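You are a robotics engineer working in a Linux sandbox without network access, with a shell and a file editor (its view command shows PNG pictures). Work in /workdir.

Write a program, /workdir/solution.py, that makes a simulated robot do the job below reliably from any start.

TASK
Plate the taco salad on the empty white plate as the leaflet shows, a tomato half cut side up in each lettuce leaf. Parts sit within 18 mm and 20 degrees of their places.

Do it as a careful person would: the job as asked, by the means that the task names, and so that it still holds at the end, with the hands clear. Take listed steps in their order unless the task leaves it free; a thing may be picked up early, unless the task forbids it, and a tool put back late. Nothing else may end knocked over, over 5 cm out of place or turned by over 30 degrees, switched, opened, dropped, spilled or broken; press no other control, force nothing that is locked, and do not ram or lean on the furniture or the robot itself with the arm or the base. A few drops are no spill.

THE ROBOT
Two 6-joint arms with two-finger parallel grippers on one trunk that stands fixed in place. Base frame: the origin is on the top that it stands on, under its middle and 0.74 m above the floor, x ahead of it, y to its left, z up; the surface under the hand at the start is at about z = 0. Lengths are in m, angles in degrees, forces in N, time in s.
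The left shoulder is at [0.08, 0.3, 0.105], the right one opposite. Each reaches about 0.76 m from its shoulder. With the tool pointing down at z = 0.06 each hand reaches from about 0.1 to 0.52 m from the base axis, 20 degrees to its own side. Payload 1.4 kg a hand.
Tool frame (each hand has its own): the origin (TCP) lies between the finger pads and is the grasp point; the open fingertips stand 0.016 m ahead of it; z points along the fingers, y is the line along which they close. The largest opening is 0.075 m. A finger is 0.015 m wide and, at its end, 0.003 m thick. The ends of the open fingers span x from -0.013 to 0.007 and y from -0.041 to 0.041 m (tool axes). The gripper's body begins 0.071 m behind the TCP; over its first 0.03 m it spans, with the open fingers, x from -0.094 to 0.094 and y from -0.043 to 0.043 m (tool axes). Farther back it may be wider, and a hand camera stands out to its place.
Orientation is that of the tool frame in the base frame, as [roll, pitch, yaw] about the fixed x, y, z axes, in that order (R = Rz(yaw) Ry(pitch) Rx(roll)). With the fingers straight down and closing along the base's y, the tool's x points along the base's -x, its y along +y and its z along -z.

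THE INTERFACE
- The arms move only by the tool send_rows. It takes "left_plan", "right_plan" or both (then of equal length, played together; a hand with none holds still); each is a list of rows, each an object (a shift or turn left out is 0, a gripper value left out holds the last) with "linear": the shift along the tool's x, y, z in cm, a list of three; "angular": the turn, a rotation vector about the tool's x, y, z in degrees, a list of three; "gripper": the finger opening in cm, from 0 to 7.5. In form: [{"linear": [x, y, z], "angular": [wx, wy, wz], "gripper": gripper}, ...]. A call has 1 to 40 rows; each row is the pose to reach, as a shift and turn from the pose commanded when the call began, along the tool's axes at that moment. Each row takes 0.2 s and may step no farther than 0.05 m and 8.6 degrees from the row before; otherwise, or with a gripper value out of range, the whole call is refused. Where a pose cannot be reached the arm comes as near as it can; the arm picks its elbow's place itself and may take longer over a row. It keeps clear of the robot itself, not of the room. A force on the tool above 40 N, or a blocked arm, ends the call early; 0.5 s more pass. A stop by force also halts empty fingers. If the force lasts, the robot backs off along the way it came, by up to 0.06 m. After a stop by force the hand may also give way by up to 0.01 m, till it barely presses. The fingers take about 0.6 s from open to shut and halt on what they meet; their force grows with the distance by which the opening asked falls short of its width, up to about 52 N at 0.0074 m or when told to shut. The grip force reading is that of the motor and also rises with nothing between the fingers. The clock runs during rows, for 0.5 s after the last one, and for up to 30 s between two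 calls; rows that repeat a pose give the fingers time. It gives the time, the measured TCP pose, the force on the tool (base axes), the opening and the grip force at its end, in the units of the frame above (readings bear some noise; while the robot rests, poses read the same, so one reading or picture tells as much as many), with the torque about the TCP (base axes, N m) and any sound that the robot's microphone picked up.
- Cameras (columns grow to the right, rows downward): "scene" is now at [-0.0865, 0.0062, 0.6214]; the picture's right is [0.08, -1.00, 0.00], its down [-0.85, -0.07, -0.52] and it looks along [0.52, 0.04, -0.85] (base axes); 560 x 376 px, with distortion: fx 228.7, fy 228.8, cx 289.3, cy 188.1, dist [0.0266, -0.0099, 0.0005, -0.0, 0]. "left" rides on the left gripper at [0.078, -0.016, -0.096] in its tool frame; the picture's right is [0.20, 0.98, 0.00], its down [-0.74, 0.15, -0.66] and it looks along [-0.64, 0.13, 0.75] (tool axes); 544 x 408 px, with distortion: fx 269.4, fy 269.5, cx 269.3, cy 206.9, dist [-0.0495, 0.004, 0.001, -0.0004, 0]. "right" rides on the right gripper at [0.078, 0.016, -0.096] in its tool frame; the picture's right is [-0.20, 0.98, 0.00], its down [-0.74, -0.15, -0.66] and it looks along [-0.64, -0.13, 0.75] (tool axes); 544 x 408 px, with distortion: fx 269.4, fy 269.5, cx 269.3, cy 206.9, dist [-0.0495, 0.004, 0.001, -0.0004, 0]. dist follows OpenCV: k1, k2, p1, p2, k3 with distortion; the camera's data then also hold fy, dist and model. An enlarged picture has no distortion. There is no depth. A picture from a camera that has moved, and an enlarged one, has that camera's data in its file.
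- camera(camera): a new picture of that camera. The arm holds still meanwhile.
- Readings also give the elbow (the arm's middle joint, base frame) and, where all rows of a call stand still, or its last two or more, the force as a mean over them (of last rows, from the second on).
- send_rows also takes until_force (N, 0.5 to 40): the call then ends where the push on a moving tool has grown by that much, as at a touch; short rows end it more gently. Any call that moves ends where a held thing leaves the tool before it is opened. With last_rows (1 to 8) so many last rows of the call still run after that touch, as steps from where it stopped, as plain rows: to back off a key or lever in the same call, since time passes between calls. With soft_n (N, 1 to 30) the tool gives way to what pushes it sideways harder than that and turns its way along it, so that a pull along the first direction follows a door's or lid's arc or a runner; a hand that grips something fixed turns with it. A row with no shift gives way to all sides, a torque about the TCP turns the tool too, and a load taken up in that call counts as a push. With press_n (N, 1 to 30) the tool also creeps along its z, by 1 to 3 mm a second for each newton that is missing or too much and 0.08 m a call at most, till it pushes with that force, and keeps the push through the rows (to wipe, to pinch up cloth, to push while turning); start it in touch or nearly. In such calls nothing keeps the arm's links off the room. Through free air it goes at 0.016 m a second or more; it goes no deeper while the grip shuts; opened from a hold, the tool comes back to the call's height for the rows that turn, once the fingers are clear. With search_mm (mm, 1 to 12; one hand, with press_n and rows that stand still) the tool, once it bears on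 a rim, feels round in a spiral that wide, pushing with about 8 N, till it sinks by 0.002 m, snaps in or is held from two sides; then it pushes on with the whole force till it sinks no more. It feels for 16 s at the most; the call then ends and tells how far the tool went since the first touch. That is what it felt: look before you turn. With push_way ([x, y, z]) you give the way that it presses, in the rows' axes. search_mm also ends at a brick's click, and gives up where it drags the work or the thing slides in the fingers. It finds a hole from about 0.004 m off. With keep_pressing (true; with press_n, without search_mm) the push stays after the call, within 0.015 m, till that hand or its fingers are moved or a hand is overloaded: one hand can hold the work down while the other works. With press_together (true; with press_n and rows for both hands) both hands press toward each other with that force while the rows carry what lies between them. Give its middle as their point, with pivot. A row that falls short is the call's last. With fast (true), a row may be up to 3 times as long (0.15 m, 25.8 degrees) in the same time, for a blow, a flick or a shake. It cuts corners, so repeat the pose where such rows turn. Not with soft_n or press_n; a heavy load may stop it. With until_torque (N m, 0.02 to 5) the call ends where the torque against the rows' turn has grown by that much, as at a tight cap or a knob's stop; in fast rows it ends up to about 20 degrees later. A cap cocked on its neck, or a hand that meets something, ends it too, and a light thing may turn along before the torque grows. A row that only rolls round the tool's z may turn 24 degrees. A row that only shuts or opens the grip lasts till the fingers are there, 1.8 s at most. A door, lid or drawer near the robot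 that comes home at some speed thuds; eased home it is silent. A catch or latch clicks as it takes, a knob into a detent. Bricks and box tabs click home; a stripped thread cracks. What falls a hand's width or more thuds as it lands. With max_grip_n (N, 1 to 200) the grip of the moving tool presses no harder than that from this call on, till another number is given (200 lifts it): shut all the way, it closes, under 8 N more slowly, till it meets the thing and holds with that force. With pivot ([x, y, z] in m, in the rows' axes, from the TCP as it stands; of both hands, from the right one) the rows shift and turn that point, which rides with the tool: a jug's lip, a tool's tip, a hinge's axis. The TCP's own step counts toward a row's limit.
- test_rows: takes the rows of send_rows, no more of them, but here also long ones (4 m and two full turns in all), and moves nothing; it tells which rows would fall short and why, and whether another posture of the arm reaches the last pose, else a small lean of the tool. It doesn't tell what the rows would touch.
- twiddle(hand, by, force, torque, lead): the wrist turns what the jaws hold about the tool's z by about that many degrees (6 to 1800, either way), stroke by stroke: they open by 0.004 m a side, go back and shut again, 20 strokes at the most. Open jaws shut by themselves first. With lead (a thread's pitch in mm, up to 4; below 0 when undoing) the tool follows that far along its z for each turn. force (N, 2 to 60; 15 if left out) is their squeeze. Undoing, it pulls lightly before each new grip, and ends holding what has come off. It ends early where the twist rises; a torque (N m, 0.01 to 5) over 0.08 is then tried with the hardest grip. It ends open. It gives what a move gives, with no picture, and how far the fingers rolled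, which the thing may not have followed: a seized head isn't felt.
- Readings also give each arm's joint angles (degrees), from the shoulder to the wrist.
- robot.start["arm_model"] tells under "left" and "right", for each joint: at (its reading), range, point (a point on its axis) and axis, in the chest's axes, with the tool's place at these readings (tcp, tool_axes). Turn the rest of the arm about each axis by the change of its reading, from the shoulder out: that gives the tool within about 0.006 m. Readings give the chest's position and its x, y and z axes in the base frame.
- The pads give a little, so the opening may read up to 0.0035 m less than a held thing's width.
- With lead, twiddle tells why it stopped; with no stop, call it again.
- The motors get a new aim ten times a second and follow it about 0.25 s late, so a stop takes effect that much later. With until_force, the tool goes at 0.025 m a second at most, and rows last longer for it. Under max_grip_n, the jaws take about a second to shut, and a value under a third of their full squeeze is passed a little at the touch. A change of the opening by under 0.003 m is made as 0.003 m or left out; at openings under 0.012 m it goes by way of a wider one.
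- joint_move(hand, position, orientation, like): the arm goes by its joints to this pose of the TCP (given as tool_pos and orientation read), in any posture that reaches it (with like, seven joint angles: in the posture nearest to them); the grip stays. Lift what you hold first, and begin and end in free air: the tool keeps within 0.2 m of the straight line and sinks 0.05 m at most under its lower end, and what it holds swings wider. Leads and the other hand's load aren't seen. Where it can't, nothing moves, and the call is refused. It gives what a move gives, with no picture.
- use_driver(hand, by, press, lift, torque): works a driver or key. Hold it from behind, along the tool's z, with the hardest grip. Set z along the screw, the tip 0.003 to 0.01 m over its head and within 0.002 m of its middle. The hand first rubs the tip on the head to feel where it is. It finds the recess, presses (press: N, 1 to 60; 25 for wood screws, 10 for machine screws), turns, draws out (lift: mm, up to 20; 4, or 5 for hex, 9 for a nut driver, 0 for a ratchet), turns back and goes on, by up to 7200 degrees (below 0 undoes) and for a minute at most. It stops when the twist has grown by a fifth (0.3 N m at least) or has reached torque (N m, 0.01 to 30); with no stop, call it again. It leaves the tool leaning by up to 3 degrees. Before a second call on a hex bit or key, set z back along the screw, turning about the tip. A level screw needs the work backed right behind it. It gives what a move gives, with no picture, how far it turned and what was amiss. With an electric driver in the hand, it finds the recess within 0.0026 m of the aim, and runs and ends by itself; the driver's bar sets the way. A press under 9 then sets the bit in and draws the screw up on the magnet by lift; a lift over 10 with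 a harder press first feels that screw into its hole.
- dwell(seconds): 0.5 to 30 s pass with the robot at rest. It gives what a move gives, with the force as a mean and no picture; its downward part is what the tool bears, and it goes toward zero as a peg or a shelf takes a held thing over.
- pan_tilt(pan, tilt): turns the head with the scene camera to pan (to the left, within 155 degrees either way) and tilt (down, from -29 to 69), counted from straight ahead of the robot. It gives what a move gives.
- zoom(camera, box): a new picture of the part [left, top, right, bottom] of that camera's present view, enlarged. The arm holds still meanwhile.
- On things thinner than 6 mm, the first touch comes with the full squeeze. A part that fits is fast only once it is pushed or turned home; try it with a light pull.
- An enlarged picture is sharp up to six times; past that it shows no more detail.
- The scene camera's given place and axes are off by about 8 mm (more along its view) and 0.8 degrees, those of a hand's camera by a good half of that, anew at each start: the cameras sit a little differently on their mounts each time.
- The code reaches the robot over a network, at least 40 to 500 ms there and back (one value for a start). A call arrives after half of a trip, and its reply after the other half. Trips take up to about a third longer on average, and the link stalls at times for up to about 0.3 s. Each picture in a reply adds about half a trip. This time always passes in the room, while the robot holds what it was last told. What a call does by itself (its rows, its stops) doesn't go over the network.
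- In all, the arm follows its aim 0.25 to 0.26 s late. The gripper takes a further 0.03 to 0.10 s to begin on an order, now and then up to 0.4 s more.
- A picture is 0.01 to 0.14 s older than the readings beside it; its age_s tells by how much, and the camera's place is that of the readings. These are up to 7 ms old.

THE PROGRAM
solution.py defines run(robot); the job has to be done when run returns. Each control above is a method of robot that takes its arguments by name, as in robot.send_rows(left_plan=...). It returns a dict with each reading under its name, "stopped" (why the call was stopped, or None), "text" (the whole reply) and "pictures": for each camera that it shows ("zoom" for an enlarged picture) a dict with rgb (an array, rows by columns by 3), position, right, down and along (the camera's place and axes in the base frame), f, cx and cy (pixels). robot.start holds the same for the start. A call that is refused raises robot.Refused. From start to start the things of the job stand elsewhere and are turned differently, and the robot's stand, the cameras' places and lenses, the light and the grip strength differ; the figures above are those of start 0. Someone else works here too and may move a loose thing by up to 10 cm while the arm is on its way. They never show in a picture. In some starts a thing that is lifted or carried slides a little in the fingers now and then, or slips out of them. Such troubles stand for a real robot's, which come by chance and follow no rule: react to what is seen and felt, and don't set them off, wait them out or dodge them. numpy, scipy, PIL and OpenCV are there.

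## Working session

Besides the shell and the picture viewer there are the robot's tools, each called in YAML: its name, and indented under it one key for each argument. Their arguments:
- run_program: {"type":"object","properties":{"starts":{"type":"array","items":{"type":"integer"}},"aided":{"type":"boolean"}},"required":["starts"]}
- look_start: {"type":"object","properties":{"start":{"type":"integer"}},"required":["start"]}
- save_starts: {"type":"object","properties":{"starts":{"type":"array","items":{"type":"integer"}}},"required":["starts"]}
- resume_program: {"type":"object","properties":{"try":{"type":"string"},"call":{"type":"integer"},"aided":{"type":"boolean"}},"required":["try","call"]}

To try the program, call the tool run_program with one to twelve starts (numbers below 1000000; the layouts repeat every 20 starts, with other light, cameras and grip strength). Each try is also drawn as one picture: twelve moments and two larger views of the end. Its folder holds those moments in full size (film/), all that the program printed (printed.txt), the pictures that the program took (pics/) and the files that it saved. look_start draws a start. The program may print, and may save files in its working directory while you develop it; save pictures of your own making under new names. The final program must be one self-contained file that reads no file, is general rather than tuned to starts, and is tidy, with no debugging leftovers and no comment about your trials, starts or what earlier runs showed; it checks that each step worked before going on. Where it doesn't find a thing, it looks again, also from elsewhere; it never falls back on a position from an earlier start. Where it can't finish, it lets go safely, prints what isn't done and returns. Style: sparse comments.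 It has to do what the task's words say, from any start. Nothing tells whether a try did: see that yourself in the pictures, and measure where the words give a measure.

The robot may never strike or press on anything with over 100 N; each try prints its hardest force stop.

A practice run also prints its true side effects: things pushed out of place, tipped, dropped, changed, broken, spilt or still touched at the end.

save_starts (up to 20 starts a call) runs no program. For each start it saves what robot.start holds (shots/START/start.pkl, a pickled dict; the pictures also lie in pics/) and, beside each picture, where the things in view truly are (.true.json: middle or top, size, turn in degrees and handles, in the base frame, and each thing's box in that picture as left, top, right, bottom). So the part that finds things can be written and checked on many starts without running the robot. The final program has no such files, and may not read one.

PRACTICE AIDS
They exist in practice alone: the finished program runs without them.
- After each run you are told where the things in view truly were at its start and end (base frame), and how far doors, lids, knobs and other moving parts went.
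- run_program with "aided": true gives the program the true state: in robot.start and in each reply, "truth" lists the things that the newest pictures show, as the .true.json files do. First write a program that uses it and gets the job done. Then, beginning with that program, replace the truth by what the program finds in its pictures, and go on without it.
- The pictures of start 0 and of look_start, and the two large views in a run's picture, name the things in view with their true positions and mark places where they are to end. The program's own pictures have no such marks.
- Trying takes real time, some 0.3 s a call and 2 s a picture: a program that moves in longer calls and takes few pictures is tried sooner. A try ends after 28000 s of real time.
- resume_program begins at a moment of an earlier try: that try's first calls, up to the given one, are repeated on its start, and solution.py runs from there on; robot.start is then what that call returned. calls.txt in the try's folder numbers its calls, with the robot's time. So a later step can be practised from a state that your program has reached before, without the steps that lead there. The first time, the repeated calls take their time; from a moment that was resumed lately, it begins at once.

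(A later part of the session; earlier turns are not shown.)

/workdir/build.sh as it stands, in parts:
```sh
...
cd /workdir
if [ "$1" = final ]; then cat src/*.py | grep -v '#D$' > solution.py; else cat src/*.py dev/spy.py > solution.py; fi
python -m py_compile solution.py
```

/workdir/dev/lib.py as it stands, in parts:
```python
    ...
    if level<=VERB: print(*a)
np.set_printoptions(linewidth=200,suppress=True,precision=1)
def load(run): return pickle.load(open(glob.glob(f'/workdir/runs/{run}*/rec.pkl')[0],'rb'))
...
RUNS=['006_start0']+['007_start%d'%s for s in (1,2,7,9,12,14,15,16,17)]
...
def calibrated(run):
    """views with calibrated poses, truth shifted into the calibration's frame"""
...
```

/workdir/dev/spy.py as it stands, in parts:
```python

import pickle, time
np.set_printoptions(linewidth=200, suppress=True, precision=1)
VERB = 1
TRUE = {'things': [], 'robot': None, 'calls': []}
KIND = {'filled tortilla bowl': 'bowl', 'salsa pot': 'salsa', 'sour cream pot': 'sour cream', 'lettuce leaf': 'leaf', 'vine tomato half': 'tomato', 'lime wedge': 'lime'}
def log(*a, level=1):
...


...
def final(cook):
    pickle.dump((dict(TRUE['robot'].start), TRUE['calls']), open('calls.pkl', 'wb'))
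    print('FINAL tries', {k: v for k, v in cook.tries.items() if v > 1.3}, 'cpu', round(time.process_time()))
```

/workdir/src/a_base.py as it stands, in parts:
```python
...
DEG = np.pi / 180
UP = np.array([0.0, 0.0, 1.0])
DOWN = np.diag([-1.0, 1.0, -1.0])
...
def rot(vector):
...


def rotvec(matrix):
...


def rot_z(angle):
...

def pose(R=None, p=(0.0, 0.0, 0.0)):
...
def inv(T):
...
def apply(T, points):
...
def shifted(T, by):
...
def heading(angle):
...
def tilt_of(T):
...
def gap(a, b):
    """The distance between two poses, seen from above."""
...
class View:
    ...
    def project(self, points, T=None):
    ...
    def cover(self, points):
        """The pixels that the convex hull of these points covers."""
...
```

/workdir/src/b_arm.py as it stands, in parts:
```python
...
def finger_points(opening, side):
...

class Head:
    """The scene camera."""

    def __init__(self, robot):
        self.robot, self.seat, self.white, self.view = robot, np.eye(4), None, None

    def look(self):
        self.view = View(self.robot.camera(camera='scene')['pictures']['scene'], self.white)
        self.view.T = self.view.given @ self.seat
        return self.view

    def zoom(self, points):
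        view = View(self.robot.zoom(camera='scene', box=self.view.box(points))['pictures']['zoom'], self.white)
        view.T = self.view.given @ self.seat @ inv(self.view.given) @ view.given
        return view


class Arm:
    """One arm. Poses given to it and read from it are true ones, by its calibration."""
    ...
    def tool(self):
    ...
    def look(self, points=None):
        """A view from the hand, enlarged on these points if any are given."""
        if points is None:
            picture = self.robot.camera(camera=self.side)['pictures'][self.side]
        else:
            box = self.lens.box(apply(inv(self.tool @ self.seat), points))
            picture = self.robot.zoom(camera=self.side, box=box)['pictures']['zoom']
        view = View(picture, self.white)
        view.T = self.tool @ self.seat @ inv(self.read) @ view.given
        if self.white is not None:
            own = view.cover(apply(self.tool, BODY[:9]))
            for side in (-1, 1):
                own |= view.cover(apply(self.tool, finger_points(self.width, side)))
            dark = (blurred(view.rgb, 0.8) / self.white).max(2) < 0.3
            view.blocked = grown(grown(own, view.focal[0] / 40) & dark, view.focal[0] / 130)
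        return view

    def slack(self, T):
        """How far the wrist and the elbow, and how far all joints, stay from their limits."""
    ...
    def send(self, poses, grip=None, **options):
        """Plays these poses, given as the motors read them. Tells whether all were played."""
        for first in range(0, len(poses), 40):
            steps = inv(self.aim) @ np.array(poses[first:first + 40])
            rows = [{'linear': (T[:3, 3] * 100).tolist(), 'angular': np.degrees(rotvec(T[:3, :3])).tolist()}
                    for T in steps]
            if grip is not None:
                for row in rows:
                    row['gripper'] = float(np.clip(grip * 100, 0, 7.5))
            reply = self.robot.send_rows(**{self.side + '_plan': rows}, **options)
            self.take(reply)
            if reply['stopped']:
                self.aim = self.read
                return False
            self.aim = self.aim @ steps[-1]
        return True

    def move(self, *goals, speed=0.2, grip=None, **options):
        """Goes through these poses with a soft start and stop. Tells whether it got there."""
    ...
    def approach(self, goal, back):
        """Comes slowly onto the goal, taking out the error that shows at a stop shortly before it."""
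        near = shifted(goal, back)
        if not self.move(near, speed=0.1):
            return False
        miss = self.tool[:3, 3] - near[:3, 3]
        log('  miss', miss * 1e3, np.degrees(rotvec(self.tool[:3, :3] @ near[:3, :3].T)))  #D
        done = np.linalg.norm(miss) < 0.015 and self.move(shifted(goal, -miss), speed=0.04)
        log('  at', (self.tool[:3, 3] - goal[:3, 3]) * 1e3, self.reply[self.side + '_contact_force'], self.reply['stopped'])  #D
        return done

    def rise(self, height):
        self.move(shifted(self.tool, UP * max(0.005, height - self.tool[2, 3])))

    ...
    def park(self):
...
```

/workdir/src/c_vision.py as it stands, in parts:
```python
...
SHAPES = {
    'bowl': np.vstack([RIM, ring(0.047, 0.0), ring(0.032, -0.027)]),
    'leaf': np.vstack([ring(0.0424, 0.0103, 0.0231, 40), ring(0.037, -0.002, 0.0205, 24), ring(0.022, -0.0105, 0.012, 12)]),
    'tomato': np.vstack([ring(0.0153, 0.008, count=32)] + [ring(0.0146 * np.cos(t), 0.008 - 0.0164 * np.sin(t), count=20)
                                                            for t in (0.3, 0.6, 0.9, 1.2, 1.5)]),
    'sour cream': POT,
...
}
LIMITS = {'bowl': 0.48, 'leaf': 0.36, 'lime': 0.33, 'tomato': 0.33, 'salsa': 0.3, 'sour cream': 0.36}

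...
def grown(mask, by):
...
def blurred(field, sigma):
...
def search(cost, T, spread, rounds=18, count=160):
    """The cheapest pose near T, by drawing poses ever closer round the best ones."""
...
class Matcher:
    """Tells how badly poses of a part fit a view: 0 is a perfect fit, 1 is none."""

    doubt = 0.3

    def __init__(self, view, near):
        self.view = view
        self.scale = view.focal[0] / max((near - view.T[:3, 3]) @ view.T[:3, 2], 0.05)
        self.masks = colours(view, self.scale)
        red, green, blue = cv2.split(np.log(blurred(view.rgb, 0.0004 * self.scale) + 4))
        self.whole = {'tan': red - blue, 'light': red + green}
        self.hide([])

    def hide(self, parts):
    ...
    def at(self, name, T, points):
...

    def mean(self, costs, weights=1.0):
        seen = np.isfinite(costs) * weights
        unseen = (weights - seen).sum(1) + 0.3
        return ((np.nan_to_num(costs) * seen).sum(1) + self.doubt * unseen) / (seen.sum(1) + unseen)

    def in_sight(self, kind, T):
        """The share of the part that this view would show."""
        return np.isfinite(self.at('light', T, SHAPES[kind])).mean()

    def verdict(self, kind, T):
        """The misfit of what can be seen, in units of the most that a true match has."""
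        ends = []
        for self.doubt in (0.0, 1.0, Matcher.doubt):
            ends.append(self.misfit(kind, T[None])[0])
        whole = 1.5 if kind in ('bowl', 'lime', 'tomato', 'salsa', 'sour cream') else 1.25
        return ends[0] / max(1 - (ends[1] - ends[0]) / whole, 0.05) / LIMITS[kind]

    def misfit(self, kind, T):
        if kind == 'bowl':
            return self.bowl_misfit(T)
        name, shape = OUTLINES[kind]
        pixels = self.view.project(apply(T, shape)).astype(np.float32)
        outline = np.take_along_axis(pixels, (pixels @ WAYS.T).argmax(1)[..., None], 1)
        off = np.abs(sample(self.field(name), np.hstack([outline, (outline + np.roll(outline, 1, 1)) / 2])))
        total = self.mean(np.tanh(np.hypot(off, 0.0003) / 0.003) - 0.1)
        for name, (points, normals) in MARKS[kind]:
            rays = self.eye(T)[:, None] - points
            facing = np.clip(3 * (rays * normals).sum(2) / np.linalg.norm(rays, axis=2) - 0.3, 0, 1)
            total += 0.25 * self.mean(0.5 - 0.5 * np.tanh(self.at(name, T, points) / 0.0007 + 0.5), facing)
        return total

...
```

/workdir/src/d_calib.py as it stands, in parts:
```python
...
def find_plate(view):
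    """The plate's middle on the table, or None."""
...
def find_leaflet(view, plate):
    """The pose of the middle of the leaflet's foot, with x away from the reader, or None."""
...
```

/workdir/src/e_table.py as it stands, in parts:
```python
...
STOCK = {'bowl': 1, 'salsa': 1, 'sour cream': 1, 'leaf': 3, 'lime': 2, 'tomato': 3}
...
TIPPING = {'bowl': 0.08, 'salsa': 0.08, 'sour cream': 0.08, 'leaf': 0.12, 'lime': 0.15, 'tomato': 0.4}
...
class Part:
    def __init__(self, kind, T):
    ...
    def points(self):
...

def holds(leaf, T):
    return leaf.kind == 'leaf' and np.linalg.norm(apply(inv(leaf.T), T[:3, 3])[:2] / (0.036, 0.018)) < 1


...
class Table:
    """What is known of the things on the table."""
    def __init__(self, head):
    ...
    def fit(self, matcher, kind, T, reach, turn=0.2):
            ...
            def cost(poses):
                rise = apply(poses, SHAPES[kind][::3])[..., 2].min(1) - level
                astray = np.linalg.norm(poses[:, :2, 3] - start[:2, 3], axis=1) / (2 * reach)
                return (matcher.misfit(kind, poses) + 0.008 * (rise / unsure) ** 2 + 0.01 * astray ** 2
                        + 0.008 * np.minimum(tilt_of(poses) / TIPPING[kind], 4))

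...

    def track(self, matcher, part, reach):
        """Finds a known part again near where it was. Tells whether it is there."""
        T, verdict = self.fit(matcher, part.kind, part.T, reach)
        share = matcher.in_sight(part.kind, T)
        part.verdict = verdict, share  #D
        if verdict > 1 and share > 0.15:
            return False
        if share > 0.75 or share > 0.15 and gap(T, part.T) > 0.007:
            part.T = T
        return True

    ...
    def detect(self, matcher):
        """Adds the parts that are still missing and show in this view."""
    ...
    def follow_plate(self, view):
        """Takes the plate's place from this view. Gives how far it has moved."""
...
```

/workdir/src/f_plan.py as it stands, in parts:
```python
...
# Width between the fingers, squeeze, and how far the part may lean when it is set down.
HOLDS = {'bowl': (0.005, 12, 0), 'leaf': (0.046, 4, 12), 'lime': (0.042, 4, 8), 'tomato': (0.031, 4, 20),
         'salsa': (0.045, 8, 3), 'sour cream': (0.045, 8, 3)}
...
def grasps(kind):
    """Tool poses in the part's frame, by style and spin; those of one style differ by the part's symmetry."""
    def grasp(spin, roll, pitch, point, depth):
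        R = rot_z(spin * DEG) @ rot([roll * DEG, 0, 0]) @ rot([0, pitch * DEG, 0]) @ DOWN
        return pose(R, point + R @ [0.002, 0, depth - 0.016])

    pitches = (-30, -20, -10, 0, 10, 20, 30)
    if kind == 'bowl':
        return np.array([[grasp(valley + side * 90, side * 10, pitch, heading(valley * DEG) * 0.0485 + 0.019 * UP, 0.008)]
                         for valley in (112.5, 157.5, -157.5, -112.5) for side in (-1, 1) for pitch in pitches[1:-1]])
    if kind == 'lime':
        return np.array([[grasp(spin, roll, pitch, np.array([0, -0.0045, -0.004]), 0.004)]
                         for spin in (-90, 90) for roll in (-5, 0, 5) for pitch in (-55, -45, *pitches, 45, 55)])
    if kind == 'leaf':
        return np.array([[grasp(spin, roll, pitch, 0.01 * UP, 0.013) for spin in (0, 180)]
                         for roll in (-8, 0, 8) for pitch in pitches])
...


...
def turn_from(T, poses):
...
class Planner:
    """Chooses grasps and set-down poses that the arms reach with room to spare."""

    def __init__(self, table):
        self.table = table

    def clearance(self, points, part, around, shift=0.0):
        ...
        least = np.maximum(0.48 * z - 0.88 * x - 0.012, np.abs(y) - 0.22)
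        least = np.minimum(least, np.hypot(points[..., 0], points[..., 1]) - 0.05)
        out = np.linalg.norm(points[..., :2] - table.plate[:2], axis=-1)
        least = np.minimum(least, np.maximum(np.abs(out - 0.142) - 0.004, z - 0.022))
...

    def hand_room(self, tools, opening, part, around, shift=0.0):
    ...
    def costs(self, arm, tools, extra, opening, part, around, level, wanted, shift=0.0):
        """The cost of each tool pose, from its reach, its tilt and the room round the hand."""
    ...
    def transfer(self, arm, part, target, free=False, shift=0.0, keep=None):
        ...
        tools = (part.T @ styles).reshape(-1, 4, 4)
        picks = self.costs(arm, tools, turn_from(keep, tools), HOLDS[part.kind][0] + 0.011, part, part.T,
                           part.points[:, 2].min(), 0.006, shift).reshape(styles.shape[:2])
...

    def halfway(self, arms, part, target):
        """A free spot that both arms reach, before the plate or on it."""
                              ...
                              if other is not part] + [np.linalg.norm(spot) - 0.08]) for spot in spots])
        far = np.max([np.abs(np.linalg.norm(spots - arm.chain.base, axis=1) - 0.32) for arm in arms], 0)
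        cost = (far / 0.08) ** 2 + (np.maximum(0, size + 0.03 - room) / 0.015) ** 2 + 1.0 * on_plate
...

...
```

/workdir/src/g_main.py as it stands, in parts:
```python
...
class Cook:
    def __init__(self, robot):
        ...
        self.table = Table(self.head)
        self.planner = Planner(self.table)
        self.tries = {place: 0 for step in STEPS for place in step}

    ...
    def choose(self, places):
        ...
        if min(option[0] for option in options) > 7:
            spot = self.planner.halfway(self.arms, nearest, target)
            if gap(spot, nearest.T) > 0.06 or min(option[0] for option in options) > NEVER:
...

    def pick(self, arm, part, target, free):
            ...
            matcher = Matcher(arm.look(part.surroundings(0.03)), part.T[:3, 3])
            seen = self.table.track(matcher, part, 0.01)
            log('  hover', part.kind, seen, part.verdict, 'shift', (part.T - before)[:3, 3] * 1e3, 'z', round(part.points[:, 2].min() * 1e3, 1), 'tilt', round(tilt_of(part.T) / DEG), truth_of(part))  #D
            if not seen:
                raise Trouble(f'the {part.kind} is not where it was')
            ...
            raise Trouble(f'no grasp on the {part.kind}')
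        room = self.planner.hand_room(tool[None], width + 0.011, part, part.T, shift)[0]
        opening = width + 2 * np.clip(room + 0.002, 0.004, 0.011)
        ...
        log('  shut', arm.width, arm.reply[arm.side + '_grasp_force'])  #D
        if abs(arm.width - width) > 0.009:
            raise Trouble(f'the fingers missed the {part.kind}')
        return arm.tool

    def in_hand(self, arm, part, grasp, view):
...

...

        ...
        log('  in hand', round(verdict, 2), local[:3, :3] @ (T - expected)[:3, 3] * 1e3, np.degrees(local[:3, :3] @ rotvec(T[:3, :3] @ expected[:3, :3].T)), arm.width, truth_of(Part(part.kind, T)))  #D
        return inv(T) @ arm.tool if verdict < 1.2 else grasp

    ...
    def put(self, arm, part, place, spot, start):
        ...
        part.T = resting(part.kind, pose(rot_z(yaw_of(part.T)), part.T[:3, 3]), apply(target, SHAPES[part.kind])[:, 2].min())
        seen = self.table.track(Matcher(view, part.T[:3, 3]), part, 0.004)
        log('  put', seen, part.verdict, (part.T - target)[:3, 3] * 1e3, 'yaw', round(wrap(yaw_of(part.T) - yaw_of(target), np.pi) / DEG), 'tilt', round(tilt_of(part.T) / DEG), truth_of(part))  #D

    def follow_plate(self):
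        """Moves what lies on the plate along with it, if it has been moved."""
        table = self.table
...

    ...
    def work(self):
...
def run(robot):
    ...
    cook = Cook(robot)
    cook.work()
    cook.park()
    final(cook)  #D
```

```bash
cd /workdir; grep '^  at\|^  rim' runs/008_start0/printed.txt | head -24 | cut -c1-100 | paste - - - - ; sed 's/np.float64//g' runs/008_start0/printed.txt | grep -A7 "options ('s" | grep -v '^  rim' | head -42 | cut -c1-170; cat runs/008_start0/calls.txt | sed -n 81,104p | cut -c1-150
```

```text
  at [-1.2 -0.7  0.1] [0.4, 0.3, 0.1] None	  rim 43 [ 1.1  3.8 -0. ] [ 0.1  0.2 -0.1]	  at [-0.2  0.1  0.9] [-1.1, -1.0, 0.7] None	  rim 57 [-0.1  4.9 -0.2] [ 0.1  0.1 -0. ]
  at [ 0.2 -0.6  0.1] [-0.6, 1.1, 1.1] None	  rim 33 [-2.7  1.5  0.6] [-0.1  0.4 -0.1]	  at [-0.4 -0.6 -5.4] [2.0, 2.4, 0.2] None	  rim 50 [-3.5  1.8  0.8] [ 0.   0.2 -0.1]
  at [-1.4 -0.1 -0. ] [-2.0, -0.3, 0.2] None	  rim 37 [-1.9  2.6 -0.3] [-0.1  0.5 -0.1]	  at [-0.3 -0.5 -4.2] [-2.9, -2.7, -0.6] None	  rim 52 [-2.4  3.3 -0.2] [-0.1  0.6 -0.1]
  at [ 0.6 -0.6  0.4] [0.6, -0.2, 1.5] None	  rim 113 [1.  1.3 0.8] [-0.8  0.7 -0.1]	  at [0.5 0.3 0.4] [0.2, 1.5, 0.3] None	  rim 112 [2.3 2.5 1.2] [-0.6  0.5 -0.1]
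  at [ 1.  -1.7  5. ] [-0.8, 1.7, 1.1] None	  rim 25 [-0.8  3.3 -3. ] [0.2 0.  0. ]	  at [-0.   0.7 -0.2] [0.3, -0.3, 0.4] None	  rim 47 [-1.1  3.2 -2.4] [ 0.2 -0.   0. ]
  at [-0.1  0.7  0.6] [0.1, 0.3, 0.0] None	  rim 43 [1.2 3.8 0.4] [ 0.   0.  -0.1]	  at [0.5 0.  1.2] [0.5, 0.0, -0.2] None	  rim 58 [0.2 4.6 0.3] [ 0.1  0.1 -0. ]
options ('salsa', 156) [((2.0), 'l', False), ((1002.0), 'r', False)]
  hover salsa True (0.23 1.00) shift [-5.6 -0.6  2.3] z 6.5 tilt 5 | err [-12.3   4.8   1.3] yaw 1 ttilt 0 z 0.022
  grasp tilt 5.0 room 73 opening 67
  miss [-0.1  0.6  1.3] [ 0.5 -0.1 -0. ]
  at [ 0.2 -0.5  0.1] [1.6, 1.1, 0.9] None
  shut 0.0441 12.3
  set down 0.0 tilt 0.0 lean 0 off [0. 0. 0.]
  carry 2 0.06402504860086129
--
options ('sour cream', -156) [((2.5), 'l', False), ((5.2), 'r', False)]
  hover sour cream True (0.46 1.00) shift [ 0.2  1.  -1.3] z 1.4 tilt 7 | err [-9.8  0.7  3.7] yaw 28 ttilt 0 z 0.015
  grasp tilt 7.0 room 78 opening 67
  miss [ 0.9 -2.6 43.1] [ 1.6  4.  -4.7]
  at [ 0.5 -0.3 63. ] [0.0, -0.6, 0.6] None
the hand did not get to the sour cream; trying again
SURVEY 398 11  worst bowl 0.41 lea1.2/0.3 lea0.4/0.2 lea0.7/0.2 tom0.7/0.3 tom0.9/0.2 tom0.7/0.3 sal0.8/0.2
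options ('sour cream', -156) [((2.5), 'l', False), ((5.2), 'r', False)]
  hover sour cream True (0.00 0.00) shift [0. 0. 0.] z 1.5 tilt 10 | err [-10.1  -0.2   4.9] yaw 35 ttilt 0 z 0.015
  grasp tilt 6.0 room 79 opening 67
  miss [-51.5 223.  102.4] [ 17.7   2.  117.8]
  at [-50.3 224.6 122.3] [0.9, 0.5, 1.4] None
the hand did not get to the sour cream; trying again
SURVEY 410 11  worst bowl 0.41 lea1.2/0.3 lea0.4/0.2 lea0.7/0.2 tom0.7/0.3 tom0.9/0.2 tom0.7/0.3 sal0.9/0.2
options ('sour cream', -156) [((2.5), 'l', False), ((5.2), 'r', False)]
  hover sour cream True (0.00 0.00) shift [0. 0. 0.] z 1.6 tilt 10 | err [-10.1  -0.2   5. ] yaw 35 ttilt 0 z 0.015
  grasp tilt 6.0 room 79 opening 67
  miss [-113.   193.4  101. ] [ 26.4  -0.3 153.7]
  at [-111.8  195.   120.9] [1.0, -0.5, -0.3] None
the hand did not get to the sour cream; trying again
SURVEY 422 11  worst sour cream 0.69 lea1.2/0.3 lea0.4/0.2 lea0.7/0.2 tom0.9/0.3 tom0.9/0.2 tom0.7/0.3 sal0.9/0.2
options ('sour cream', -156) [((3.7), 'l', False), ((1002.3), 'r', False)]
  hover sour cream True (0.00 0.00) shift [0. 0. 0.] z 2.9 tilt 36 | err [ -7.9 -13.9  12.7] yaw 68 ttilt 0 z 0.015
  grasp tilt 16.0 room 80 opening 67
  miss [-134.6  147.6   74.3] [ -10.    -3.  -141.7]
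  at [-136.2  152.8   93.5] [1.0, 0.4, 1.4] None
the hand did not get to the sour cream; trying again
SURVEY 434 11  worst bowl 0.41 lea1.2/0.3 lea0.4/0.2 lea0.7/0.2 tom0.9/0.3 tom0.9/0.2 tom0.9/0.3 sal0.8/0.2
options ('sour cream', -156) [((8.9), 'l', False), ((1002.6), 'r', False), ((14.9), 'l', True), ((1008.6), 'r', True)]
Traceback (most recent call last):
81 142.8 s send_rows
82 143.3 s zoom
83 145.5 s send_rows
84 147.1 s send_rows
85 149.1 s send_rows
86 151.5 s send_rows
87 155.3 s send_rows
88 155.7 s camera
89 156.4 s camera
90 158.3 s send_rows
91 160.1 s send_rows
92 162.0 s send_rows
93 163.2 s send_rows
94 165.4 s send_rows
95 167.0 s send_rows
96 167.4 s camera
97 172.7 s send_rows
98 173.1 s camera
99 174.0 s zoom
100 174.8 s zoom
101 175.6 s zoom
102 176.6 s zoom
103 177.5 s zoom
104 182.0 s send_rows
```

```bash
cd /workdir; cat src/a_base.py src/b_arm.py > solution.py; cat >> solution.py <<'E'

import pickle
def run(robot):
    arms=[Arm(robot,s) for s in('left','right')]
    for a in arms: a.park()
    a=arms[0]; out=[]
    def test(poses):
        steps=inv(a.aim)@np.array(poses)
        rows=[{'linear':(T[:3,3]*100).tolist(),'angular':np.degrees(rotvec(T[:3,:3])).tolist()} for T in steps]
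        return robot.test_rows(left_plan=rows)
    shown=0
    for az in (-30*DEG,):
      a.move(pose(rot_z(az)@DOWN,a.chain.base+heading(az)*0.25+UP*0.1))
      for z in (0.02,0.08):
        for tilt in (0,15,30):
          for roll in (0,30,60,90,110,-60,-90):
            rs=np.arange(0.22,0.045,-0.005)
            P=[pose(rot(heading(az+np.pi/2)*tilt*DEG)@rot_z(az+roll*DEG)@DOWN,a.chain.base+heading(az)*r+UP*z) for r in rs]
            r=test(P)
            if shown<2: print({k:v for k,v in r.items() if k!='pictures'}); shown+=1
            out.append((P,z,tilt,roll,r['text'],np.degrees(a.slack(np.array(P))[1])))
    for az in (-75,-100,):
      a.move(pose(rot_z(az*DEG)@DOWN,a.chain.base+heading(-60*DEG)*0.22+UP*0.1))
      for roll in (0,80,-80):
            P=[pose(rot_z(-90*DEG+roll*DEG)@DOWN,[x,0.0 if az==-75 else 0.08,0.02]) for x in np.arange(0.24,0.01,-0.01)]
            out.append((P,0.02,'post',roll,test(P)['text'],np.degrees(a.slack(np.array(P))[1])))
    pickle.dump(out,open('probe.pkl','wb'))
    a.move(pose(rot_z(0.0)@DOWN,a.chain.base+[0.22,0,0.1]))
    a.move(pose(rot_z(0.0)@DOWN,a.chain.base+[0.1,0,0.06])); print(a.reply['text'],a.reply['stopped'],a.read[:3,3],a.aim[:3,3])
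    a.send([a.aim]); print(a.read[:3,3],a.aim[:3,3])
    a.send([shifted(a.aim,np.array([0.03,0,0]))]); print(a.read[:3,3],a.aim[:3,3])
E
```

```text
(no output)
```

run_program:
  starts: [1]
  aided: true

```text
start 1: the program ran to its end; ended at 28 s after 57 calls; force stops 0; side effects: none; picture: runs/009_start1/film.png
truly, at the start (base frame, m): serving plate middle [0.36, 0.0, 0.012], turned -90.0 degrees; filled tortilla bowl middle [0.417, 0.368, 0.034], turned -163.0 degrees; salsa pot middle [0.209, 0.302, 0.02], turned -145.0 degrees; sour cream pot middle [0.304, 0.259, 0.022], turned 75.0 degrees; lettuce leaf middle [0.2, -0.22, 0.014], turned -49.0 degrees; vine tomato half middle [0.459, -0.405, 0.015], turned 155.0 degrees; lettuce leaf middle [0.35, -0.24, 0.018], turned -91.0 degrees; vine tomato half middle [0.398, -0.381, 0.015], turned -166.0 degrees; lettuce leaf middle [0.487, -0.32, 0.015], turned -81.0 degrees; vine tomato half middle [0.365, -0.325, 0.015], turned -90.0 degrees; lime wedge middle [0.311, -0.355, 0.019], turned -90.0 degrees; lime wedge middle [0.256, -0.355, 0.019], turned -84.0 degrees; prep board middle [0.349, 0.278, 0.004], turned -88.0 degrees; prep board middle [0.35, -0.295, 0.004], turned -90.0 degrees; checked tea towel middle [0.367, 0.535, 0.024], its own corners [[0.404, 0.484, 0.001], [0.246, 0.552, 0.001], [0.293, 0.468, 0.001], [0.553, 0.599, 0.001]], 17% lying open; plating leaflet middle [0.629, -0.004, 0.133], turned -92.0 degrees
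truly, at the end (base frame, m): serving plate middle [0.36, 0.0, 0.012], turned -90.0 degrees; filled tortilla bowl middle [0.417, 0.368, 0.034], turned -163.0 degrees; salsa pot middle [0.209, 0.302, 0.02], turned -145.0 degrees; sour cream pot middle [0.304, 0.259, 0.022], turned 75.0 degrees; lettuce leaf middle [0.2, -0.22, 0.014], turned -49.0 degrees; vine tomato half middle [0.459, -0.405, 0.015], turned 155.0 degrees; lettuce leaf middle [0.35, -0.24, 0.018], turned -91.0 degrees; vine tomato half middle [0.398, -0.381, 0.015], turned -166.0 degrees; lettuce leaf middle [0.487, -0.32, 0.015], turned -81.0 degrees; vine tomato half middle [0.365, -0.325, 0.015], turned -90.0 degrees; lime wedge middle [0.311, -0.355, 0.019], turned -90.0 degrees; lime wedge middle [0.256, -0.355, 0.019], turned -84.0 degrees; prep board middle [0.349, 0.278, 0.004], turned -88.0 degrees; checked tea towel middle [0.367, 0.535, 0.024], its own corners [[0.404, 0.484, 0.001], [0.246, 0.552, 0.001], [0.293, 0.468, 0.001], [0.553, 0.599, 0.001]], 17% lying open; prep board middle [0.35, -0.295, 0.004], turned -90.0 degrees
 'yaw': -166.0, 'tilt': 0, 'foot_top_z': [0.007, 0.023]}, {'name': 'lettuce leaf', 'centre': [0.487, -0.32, 0.015], 'size': [0.085, 0.046, 0.021], 'yaw': -81.0, 'tilt': 25, 'foot_top_z': [-0.007, 0.038]}, {'name': 'vine tomato half', 'centre': [0.365, -0.325, 0.015], 'size': [0.031, 0.031, 0.016], 'yaw': -90.0, 'tilt': 0, 'foot_top_z': [0.007, 0.023]}, {'name': 'lime wedge', 'centre': [0.311, -0.355, 0.019], 'size': [0.042, 0.024, 0.024], 'yaw': -90.0, 'tilt': 0, 'foot_top_z': [0.007, 0.031]}, {'name': 'lime wedge', 'centre': [0.256, -0.355, 0.019], 'size': [0.042, 0.024, 0.024], 'yaw': -84.0, 'tilt': 0, 'foot_top_z': [0.007, 0.031]}, {'name': 'prep board', 'centre':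 [0.349, 0.278, 0.004], 'size': [0.19, 0.26, 0.007], 'yaw': -88.0, 'tilt': 0, 'foot_top_z': [0.0, 0.007]}, {'name': 'checked tea towel', 'centre': [0.367, 0.535, 0.024], 'corners': [[0.272, 0.587, 0.004], [0.267, 0.481, 0.019], [0.551, 0.546, 0.017], [0.553, 0.599, 0.001]], 'top_z': 0.083, 'own_corners': [[0.404, 0.484, 0.001], [0.246, 0.552, 0.001], [0.293, 0.468, 0.001], [0.553, 0.599, 0.001]], 'lies_open': 0.17}, {'name': 'plating leaflet', 'centre': [0.629, -0.004, 0.133], 'size': [0.42, 0.193, 0.265], 'yaw': -92.0, 'tilt': 0, 'foot_top_z': [0.0, 0.265]}, {'name': 'prep board', 'centre': [0.35, -0.295, 0.004], 'size': [0.23, 0.26, 0.007], 'yaw': -90.0, 'tilt': 0, 'foot_top_z': [0.0, 0.007]}]}
time: 25.9
left_tool_pos: [0.1945, 0.2992, 0.0764]
left_orientation: [-180.0, 0.6, 179.9]
left_contact_force: [3.4, -1.4, 4.5]
left_torque: [-0.01, 1.04, 0.03]
left_gripper_width: 0.075
left_grasp_force: 0.1
left_joint angles: [0.4, -20.8, 0.0, 132.5, 67.8, 90.0, 0.3]
left_elbow: [-0.0139, 0.3, 0.3519]
left hand out of reach, approached as far as the arm can: row 5 (row 5: the arm would meet the robot's body; short by 0.024 m and 0.0 degrees)
right_tool_pos: [0.0601, -0.5784, 0.1622]
right_orientation: [-180.0, 1.2, 90.1]
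right_contact_force: [0.3, 0.8, -1.0]
right_torque: [0.0, 0.05, 0.03]
right_gripper_width: 0.075
right_grasp_force: 0.1
right_joint angles: [-90.0, 10.5, 0.0, 84.5, 83.8, 90.0, 0.0]
right_elbow: [0.0602, -0.368, 0.365]
left joints allow a turn about the tool's z of: [0.0, -100.0]
chest position: [-0.0, 0.0001, 0.105]
chest axes: [[1.0, 0.0, 0.0], [0.0, 1.0, 0.0], [0.0, 0.0, 1.0]]
head pan, tilt: [-1.5, 59.5] None [0.1945 0.2992 0.0764] [0.1599974  0.30015172 0.06000069]
[0.1945 0.2992 0.0765] [0.1599974  0.30015172 0.06000069]
[0.2208 0.2991 0.0729] [0.1899974  0.30015172 0.06000069]
```

```bash
cd /workdir/dev; cat > v.py <<'E'
from lib import *
import re
out=pickle.load(open('../runs/009_start1/probe.pkl','rb'))
print(out[0][4][:700]); print()
for P,z,tilt,roll,text,sl in out:
    m=re.search(r'rows? (\d+)',text); why=re.search(r"row \d+: ([^;]*)",text)
    if tilt=='post': print('post',roll,P[int(m.group(1))-1][:2,3]*1e3 if m else None,why and why.group(1)); continue
    k=int(m.group(1))-1 if m else None
    print(z,tilt,roll,'first bad r',None if k is None else 220-5*k,'my slack',None if k is None else round(sl[k]),why and why.group(1)[14:],end=' | ' if roll!=-90 and roll!=60 else '\n')
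E
python v.py
```

```text
left hand would fall short: row 13, 14, 15, 16, 17, 18, 19, 20, 21, 22, 23, 24, 25, 26, 27, 28, 29, 30, 31, 32, 33, 34, 35 (row 13: the arm would meet the robot's body; short by 0.003 m and 0.0 degrees; no clear posture reaches the last pose from here)

0.02 0 0 first bad r 160 my slack 32 meet the robot's body | 0.02 0 30 first bad r 95 my slack 22 meet the robot's body | 0.02 0 60 first bad r 115 my slack 23 meet the robot's body
0.02 0 90 first bad r 125 my slack 22 meet the robot's body | 0.02 0 110 first bad r 135 my slack 21 meet the robot's body | 0.02 0 -60 first bad r 110 my slack 22 meet the robot's body | 0.02 0 -90 first bad r 130 my slack 22 meet the robot's body
0.02 15 0 first bad r 125 my slack 23 meet the robot's body | 0.02 15 30 first bad r 60 my slack 19 meet the robot's body | 0.02 15 60 first bad r 95 my slack 20 meet the robot's body
0.02 15 90 first bad r 110 my slack 18 meet the robot's body | 0.02 15 110 first bad r 115 my slack 16 meet the robot's body | 0.02 15 -60 first bad r 100 my slack 21 meet the robot's body | 0.02 15 -90 first bad r 115 my slack 19 meet the robot's body
0.02 30 0 first bad r 95 my slack 17 meet the robot's body | 0.02 30 30 first bad r 50 my slack 17 meet the robot's body | 0.02 30 60 first bad r 75 my slack 15 meet the robot's body
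0.02 30 90 first bad r 90 my slack 12 meet the robot's body | 0.02 30 110 first bad r 95 my slack 10 meet the robot's body | 0.02 30 -60 first bad r 95 my slack 15 meet the robot's body | 0.02 30 -90 first bad r 100 my slack 12 meet the robot's body
0.08 0 0 first bad r 120 my slack 14 meet the robot's body | 0.08 0 30 first bad r 80 my slack 8 meet the robot's body | 0.08 0 60 first bad r 110 my slack 10 meet the robot's body
0.08 0 90 first bad r 115 my slack 8 meet the robot's body | 0.08 0 110 first bad r 125 my slack 7 meet the robot's body | 0.08 0 -60 first bad r 110 my slack 10 meet the robot's body | 0.08 0 -90 first bad r 115 my slack 8 meet the robot's body
0.08 15 0 first bad r 95 my slack 7 meet the robot's body | 0.08 15 30 first bad r 75 my slack 4 meet the robot's body | 0.08 15 60 first bad r 100 my slack 5 meet the robot's body
0.08 15 90 first bad r 105 my slack 2 meet the robot's body | 0.08 15 110 first bad r 110 my slack 0 meet the robot's body | 0.08 15 -60 first bad r 100 my slack 5 meet the robot's body | 0.08 15 -90 first bad r 105 my slack 2 meet the robot's body
0.08 30 0 first bad r 80 my slack 2 meet the robot's body | 0.08 30 30 first bad r 75 my slack 1 meet the robot's body | 0.08 30 60 first bad r 220 my slack -5  end (1 is at the shoulder)
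0.08 30 90 first bad r 220 my slack -6  end (1 is at the shoulder) | 0.08 30 110 first bad r 220 my slack -7  end (1 is at the shoulder) | 0.08 30 -60 first bad r 220 my slack -5  end (1 is at the shoulder) | 0.08 30 -90 first bad r 220 my slack -6  end (1 is at the shoulder)
post 0 [100.   0.] the arm would meet the robot's body
post 80 [100.   0.] the arm would meet the robot's body
post -80 [120.   0.] the arm would meet the robot's body
post 0 [90. 80.] the arm would meet the robot's body
post 80 [50. 80.] the arm would meet the robot's body
post -80 [110.  80.] the arm would meet the robot's body
```

```bash
cd /workdir; python - <<'E'
def sub(f,*pairs):
    s=open(f).read()
    for a,b in zip(pairs[::2],pairs[1::2]):
        assert a in s,(f,a[:60]); s=s.replace(a,b)
    open(f,'w').write(s)
def cut(f,a,b,new):
    s=open(f).read(); i=s.index(a); j=s.index(b,i) if b else len(s); open(f,'w').write(s[:i]+new+s[j:])
import inspect
open('dev/ed.py','w').write('''def sub(f,*pairs):
    f='/workdir/'+f; s=open(f).read()
    for a,b in zip(pairs[::2],pairs[1::2]):
        assert a in s,(f,a[:60]); s=s.replace(a,b)
    open(f,'w').write(s)
def cut(f,a,b,new):
    f='/workdir/'+f; s=open(f).read(); i=s.index(a); j=s.index(b,i) if b else len(s); open(f,'w').write(s[:i]+new+s[j:])
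''')
sub('src/b_arm.py',"if reply['stopped']:\n","if reply['stopped'] or 'out of reach' in reply['text']:\n")
cut('src/b_arm.py',"BODY = ","class Head",'''RAIL = np.array([[x, y, -0.071] for x in np.linspace(-0.09, 0.016, 5) for y in (-0.06, 0, 0.06)])
BODY = np.vstack([RAIL] + [[[x, y, z] for y in (-0.032, 0, 0.032)]
                           for x, z in ((0.066, -0.08), (0.1, -0.1), (-0.125, -0.15), (-0.16, -0.15))])


''')
sub('src/b_arm.py',"BODY[:9]","RAIL")
cut('src/b_arm.py',"        done = np.linalg.norm(miss)","    def rise",'''        if np.linalg.norm(miss) > 0.015 or not self.move(shifted(goal, -miss), speed=0.04):
            return False
        rest = self.tool[:3, 3] - goal[:3, 3]
        log('  at', rest * 1e3, self.reply[self.side + '_contact_force'], self.reply['stopped'])  #D
        if np.abs(rest).max() > 0.0025:
            self.move(shifted(goal, -miss - np.clip(rest, -0.004, 0.004)), speed=0.04)
            log('  then', (self.tool[:3, 3] - goal[:3, 3]) * 1e3)  #D
        return True

''')
cut('src/c_vision.py',"    def mean(self","    def misfit",'''    def mean(self, costs, weights=1.0):
        seen = np.isfinite(costs) * weights
        unseen = 0.3 + (0 if self.lenient else (weights - seen).sum(1))
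        return ((np.nan_to_num(costs) * seen).sum(1) + 0.25 * unseen) / (seen.sum(1) + unseen)

    def in_sight(self, kind, T):
        """The share of the part that this view would show."""
        return np.isfinite(self.at('light', T, SHAPES[kind])).mean()

    def verdict(self, kind, T):
        """The misfit of what can be seen, in units of the most that a true match has."""
        self.lenient = True
        misfit = self.misfit(kind, T[None])[0]
        self.lenient = False
        return misfit / LIMITS[kind]

''')
sub('src/c_vision.py',"    doubt = 0.3\n\n","","        self.view = view\n","        self.view, self.lenient = view, False\n")
cut('src/c_vision.py',"LIMITS = ","\n","LIMITS = {'bowl': 1, 'leaf': 1, 'lime': 1, 'tomato': 1, 'salsa': 1, 'sour cream': 1}")
sub('src/e_table.py',"+ 0.008 * np.minimum(tilt_of(poses) / TIPPING[kind], 4))","+ tipping_cost(kind, tilt_of(poses)))",
"def holds(","""def tipping_cost(kind, tilt):
    usual = tilt / TIPPING[kind]
    return 0.008 * np.minimum(usual, 4) + (0 if kind in ('tomato', 'lime') else 0.05 * np.maximum(usual - 4, 0) ** 2)


def holds(""",
"""    def track(self, matcher, part, reach):""","""    def track(self, matcher, part, reach, least=0.0):""",
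"if verdict > 1 and share > 0.15:","if verdict > 1 and share > 0.15 or share < least:",
"if share > 0.75 or share","if least or share > 0.75 or share")
sub('src/f_plan.py',"        least = np.minimum(least, np.hypot(points[..., 0], points[..., 1]) - 0.05)\n","""        least = np.minimum(least, 2 * (np.hypot(points[..., 0], points[..., 1]) - 0.05))
        for foot in self.feet:
            aside = np.linalg.norm(points[..., :2] - foot[:2], axis=-1) - 0.068
            least = np.minimum(least, 2 * np.maximum(aside, z - 0.17))
""","    def __init__(self, table):\n        self.table = table","    def __init__(self, table, arms):\n        self.table, self.arms, self.failed = table, arms, []\n        self.feet = [arm.chain.base for arm in arms]",
"def halfway(self, arms, part, target)","def halfway(self, part, target)","for arm in arms], 0)","for arm in self.arms], 0)",
"        picks = self.costs(arm, tools, turn_from(keep, tools),","        extra = turn_from(keep, tools) + sum(3 * np.exp(-(turn_from(T, tools) / 0.4) ** 2)\n                                             for T in self.failed if gap(T, part.T) < 0.07)\n        picks = self.costs(arm, tools, extra,",
"""        return np.array([[grasp(valley + side * 90, side * 10, pitch, heading(valley * DEG) * 0.0485 + 0.019 * UP, 0.008)]
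                         for valley in (112.5, 157.5, -157.5, -112.5) for side in (-1, 1) for pitch in pitches[1:-1]])""",
"""        return np.array([[grasp(valley + side * 90, side * roll, pitch, heading(valley * DEG) * 0.0485 + 0.019 * UP, 0.008)]
                         for valley in np.arange(22.5, 360, 45) for side in (-1, 1)
                         for roll in (10, 20, 28) for pitch in pitches])""",
"'leaf': (0.046, 4, 12)","'leaf': (0.046, 4, 12)")
sub('src/g_main.py',"Planner(self.table)","Planner(self.table, self.arms)","halfway(self.arms, ","halfway(",
"track(matcher, part, 0.01)","track(matcher, part, 0.01, 0.5)","part.T[:3, 3]), part, 0.004)","part.T[:3, 3]), part, 0.004, 0.3)",
"        room = self.planner.hand_room(tool[None]","        self.planner.failed.append(tool)\n        room = self.planner.hand_room(tool[None]",
"        return arm.tool\n","        self.planner.failed.pop()\n        return arm.tool\n",
"abs(arm.width - width) > 0.009","abs(arm.width + 0.003 - width) > 0.007",
"            if not seen:","            keep_view('hover', matcher.view, part, before, arm)  #D\n            if not seen:",
"        return inv(T) @ arm.tool if","        keep_view('hand', view, Part(part.kind, T), expected, arm)  #D\n        return inv(T) @ arm.tool if",
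"\n    def follow_plate(self):","        keep_view('put', view, part, target, arm)  #D\n\n    def follow_plate(self):",
"    cook.work()\n    cook.park()\n    final(cook)  #D","    atexit.register(final, cook)  #D\n    cook.work()\n    cook.park()\n    final(cook)  #D")
sub('dev/spy.py',"import pickle, time","import pickle, time, atexit\nVIEWS = []\n\n\ndef keep_view(label, view, part, before, arm):\n    VIEWS.append(dict(label=label, view=dict(view.__dict__), kind=part.kind, T=part.T, before=before, tool=arm.tool, width=arm.width, side=arm.side, truth=TRUE['things'], n=TRUE['robot'].n))\n\n",
"    pickle.dump((dict(TRUE['robot'].start), TRUE['calls']), open('calls.pkl', 'wb'))","    atexit.unregister(final)\n    pickle.dump(VIEWS, open('views.pkl', 'wb'))\n    pickle.dump((dict(TRUE['robot'].start), TRUE['calls']), open('calls.pkl', 'wb'))",
"np.set_printoptions(linewidth=200, suppress=True, precision=1)","np.set_printoptions(linewidth=200, suppress=True, precision=1, legacy='1.25')")
sub('dev/lib.py',"np.set_printoptions(linewidth=200,suppress=True,precision=1)","np.set_printoptions(linewidth=200,suppress=True,precision=1,legacy='1.25')")
E
cd dev; cat > t_det.py <<'E'
from lib import *
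import lib
lib.VERB=0
res=[]
for run in [RUNS[int(i)] for i in sys.argv[1].split(',')]:
    st,rec=calibrated(run); sv=rec[0]['view']; tb=Table(None); tb.plate=find_plate(sv); tb.leaflet=find_leaflet(sv,tb.plate)
    for r in rec:
        if r['what'] in('all','calib','gripper') or (r['cam']!='scene' and r.get('zoom')): continue
        v=r['view']; c=np.array(r['t']['centre'])*[1,1,0]
        if r['cam']!='scene':
            own=v.cover(apply(v.tool,RAIL))|v.cover(apply(v.tool,finger_points(.075,1)))|v.cover(apply(v.tool,finger_points(.075,-1)))
            v.blocked=grown(grown(own,7)&((blurred(v.rgb,.8)/v.white).max(2)<.3),2)
        M=Matcher(v,c); tb.parts=[]
        def fit(m,kind,T,reach,f=Table.fit):
            T,ver=f(tb,m,kind,T,reach); tr=r.get('truth') or st['truth']
            ok=any(KIND.get(t['name'])==kind and np.linalg.norm(np.array(t['centre'])[:2]-T[:2,3])<0.025 for t in tr+st['truth'])
            whole=(np.abs(v.project(Part(kind,T).points)/v.size-.5)<.5).all()
            if whole: res.append((kind,ok,ver,run,r['what'],r['cam']))
            return T,9
        tb.fit=fit; tb.detect(M)
for k in STOCK:
    t=sorted(x[2] for x in res if x[0]==k and x[1]); f=sorted(x[2] for x in res if x[0]==k and not x[1])
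    print(k,len(t),'true',(np.percentile(t,[50,80])*100).round(),(np.array(t[-6:])*100).round(),'false',(np.array(f[:6])*100).round())
E
python t_det.py 0,1,2,3 > /tmp/o1 & python t_det.py 4,6,7,8,9; wait; cat /tmp/o1
```

```text
bowl 10 true [22. 30.] [21. 23. 29. 30. 31. 34.] false [20. 21. 21. 22. 23. 23.]
salsa 10 true [ 8. 12.] [ 7.  9. 10. 12. 13. 16.] false [28. 38. 38. 40. 43. 51.]
sour cream 11 true [13. 13.] [13. 13. 13. 13. 18. 18.] false [13. 13. 13. 33. 38. 38.]
leaf 63 true [10. 13.] [14. 14. 15. 15. 17. 23.] false [14. 17. 17. 23. 24. 26.]
lime 41 true [6. 7.] [ 8.  8.  8.  8. 16. 24.] false [ 7. 10. 10. 11. 12. 13.]
tomato 76 true [4. 9.] [15. 17. 17. 25. 28. 30.] false [16. 18. 20. 20. 20. 21.]
bowl 7 true [25. 28.] [20. 24. 25. 28. 28. 40.] false [16. 19. 23. 26. 26. 27.]
salsa 10 true [7. 9.] [ 7.  7.  7.  9. 13. 18.] false [36. 40. 41. 42. 44. 45.]
sour cream 11 true [15. 17.] [15. 15. 17. 17. 18. 20.] false []
leaf 43 true [11. 13.] [13. 13. 13. 13. 14. 14.] false [ 4.  7.  8. 11. 12. 14.]
lime 35 true [5. 6.] [ 7.  7.  8.  8.  9. 10.] false [ 9. 11. 12. 12. 15. 16.]
tomato 73 true [ 4. 17.] [19. 19. 19. 20. 23. 28.] false [2. 2. 2. 3. 4. 4.]
```

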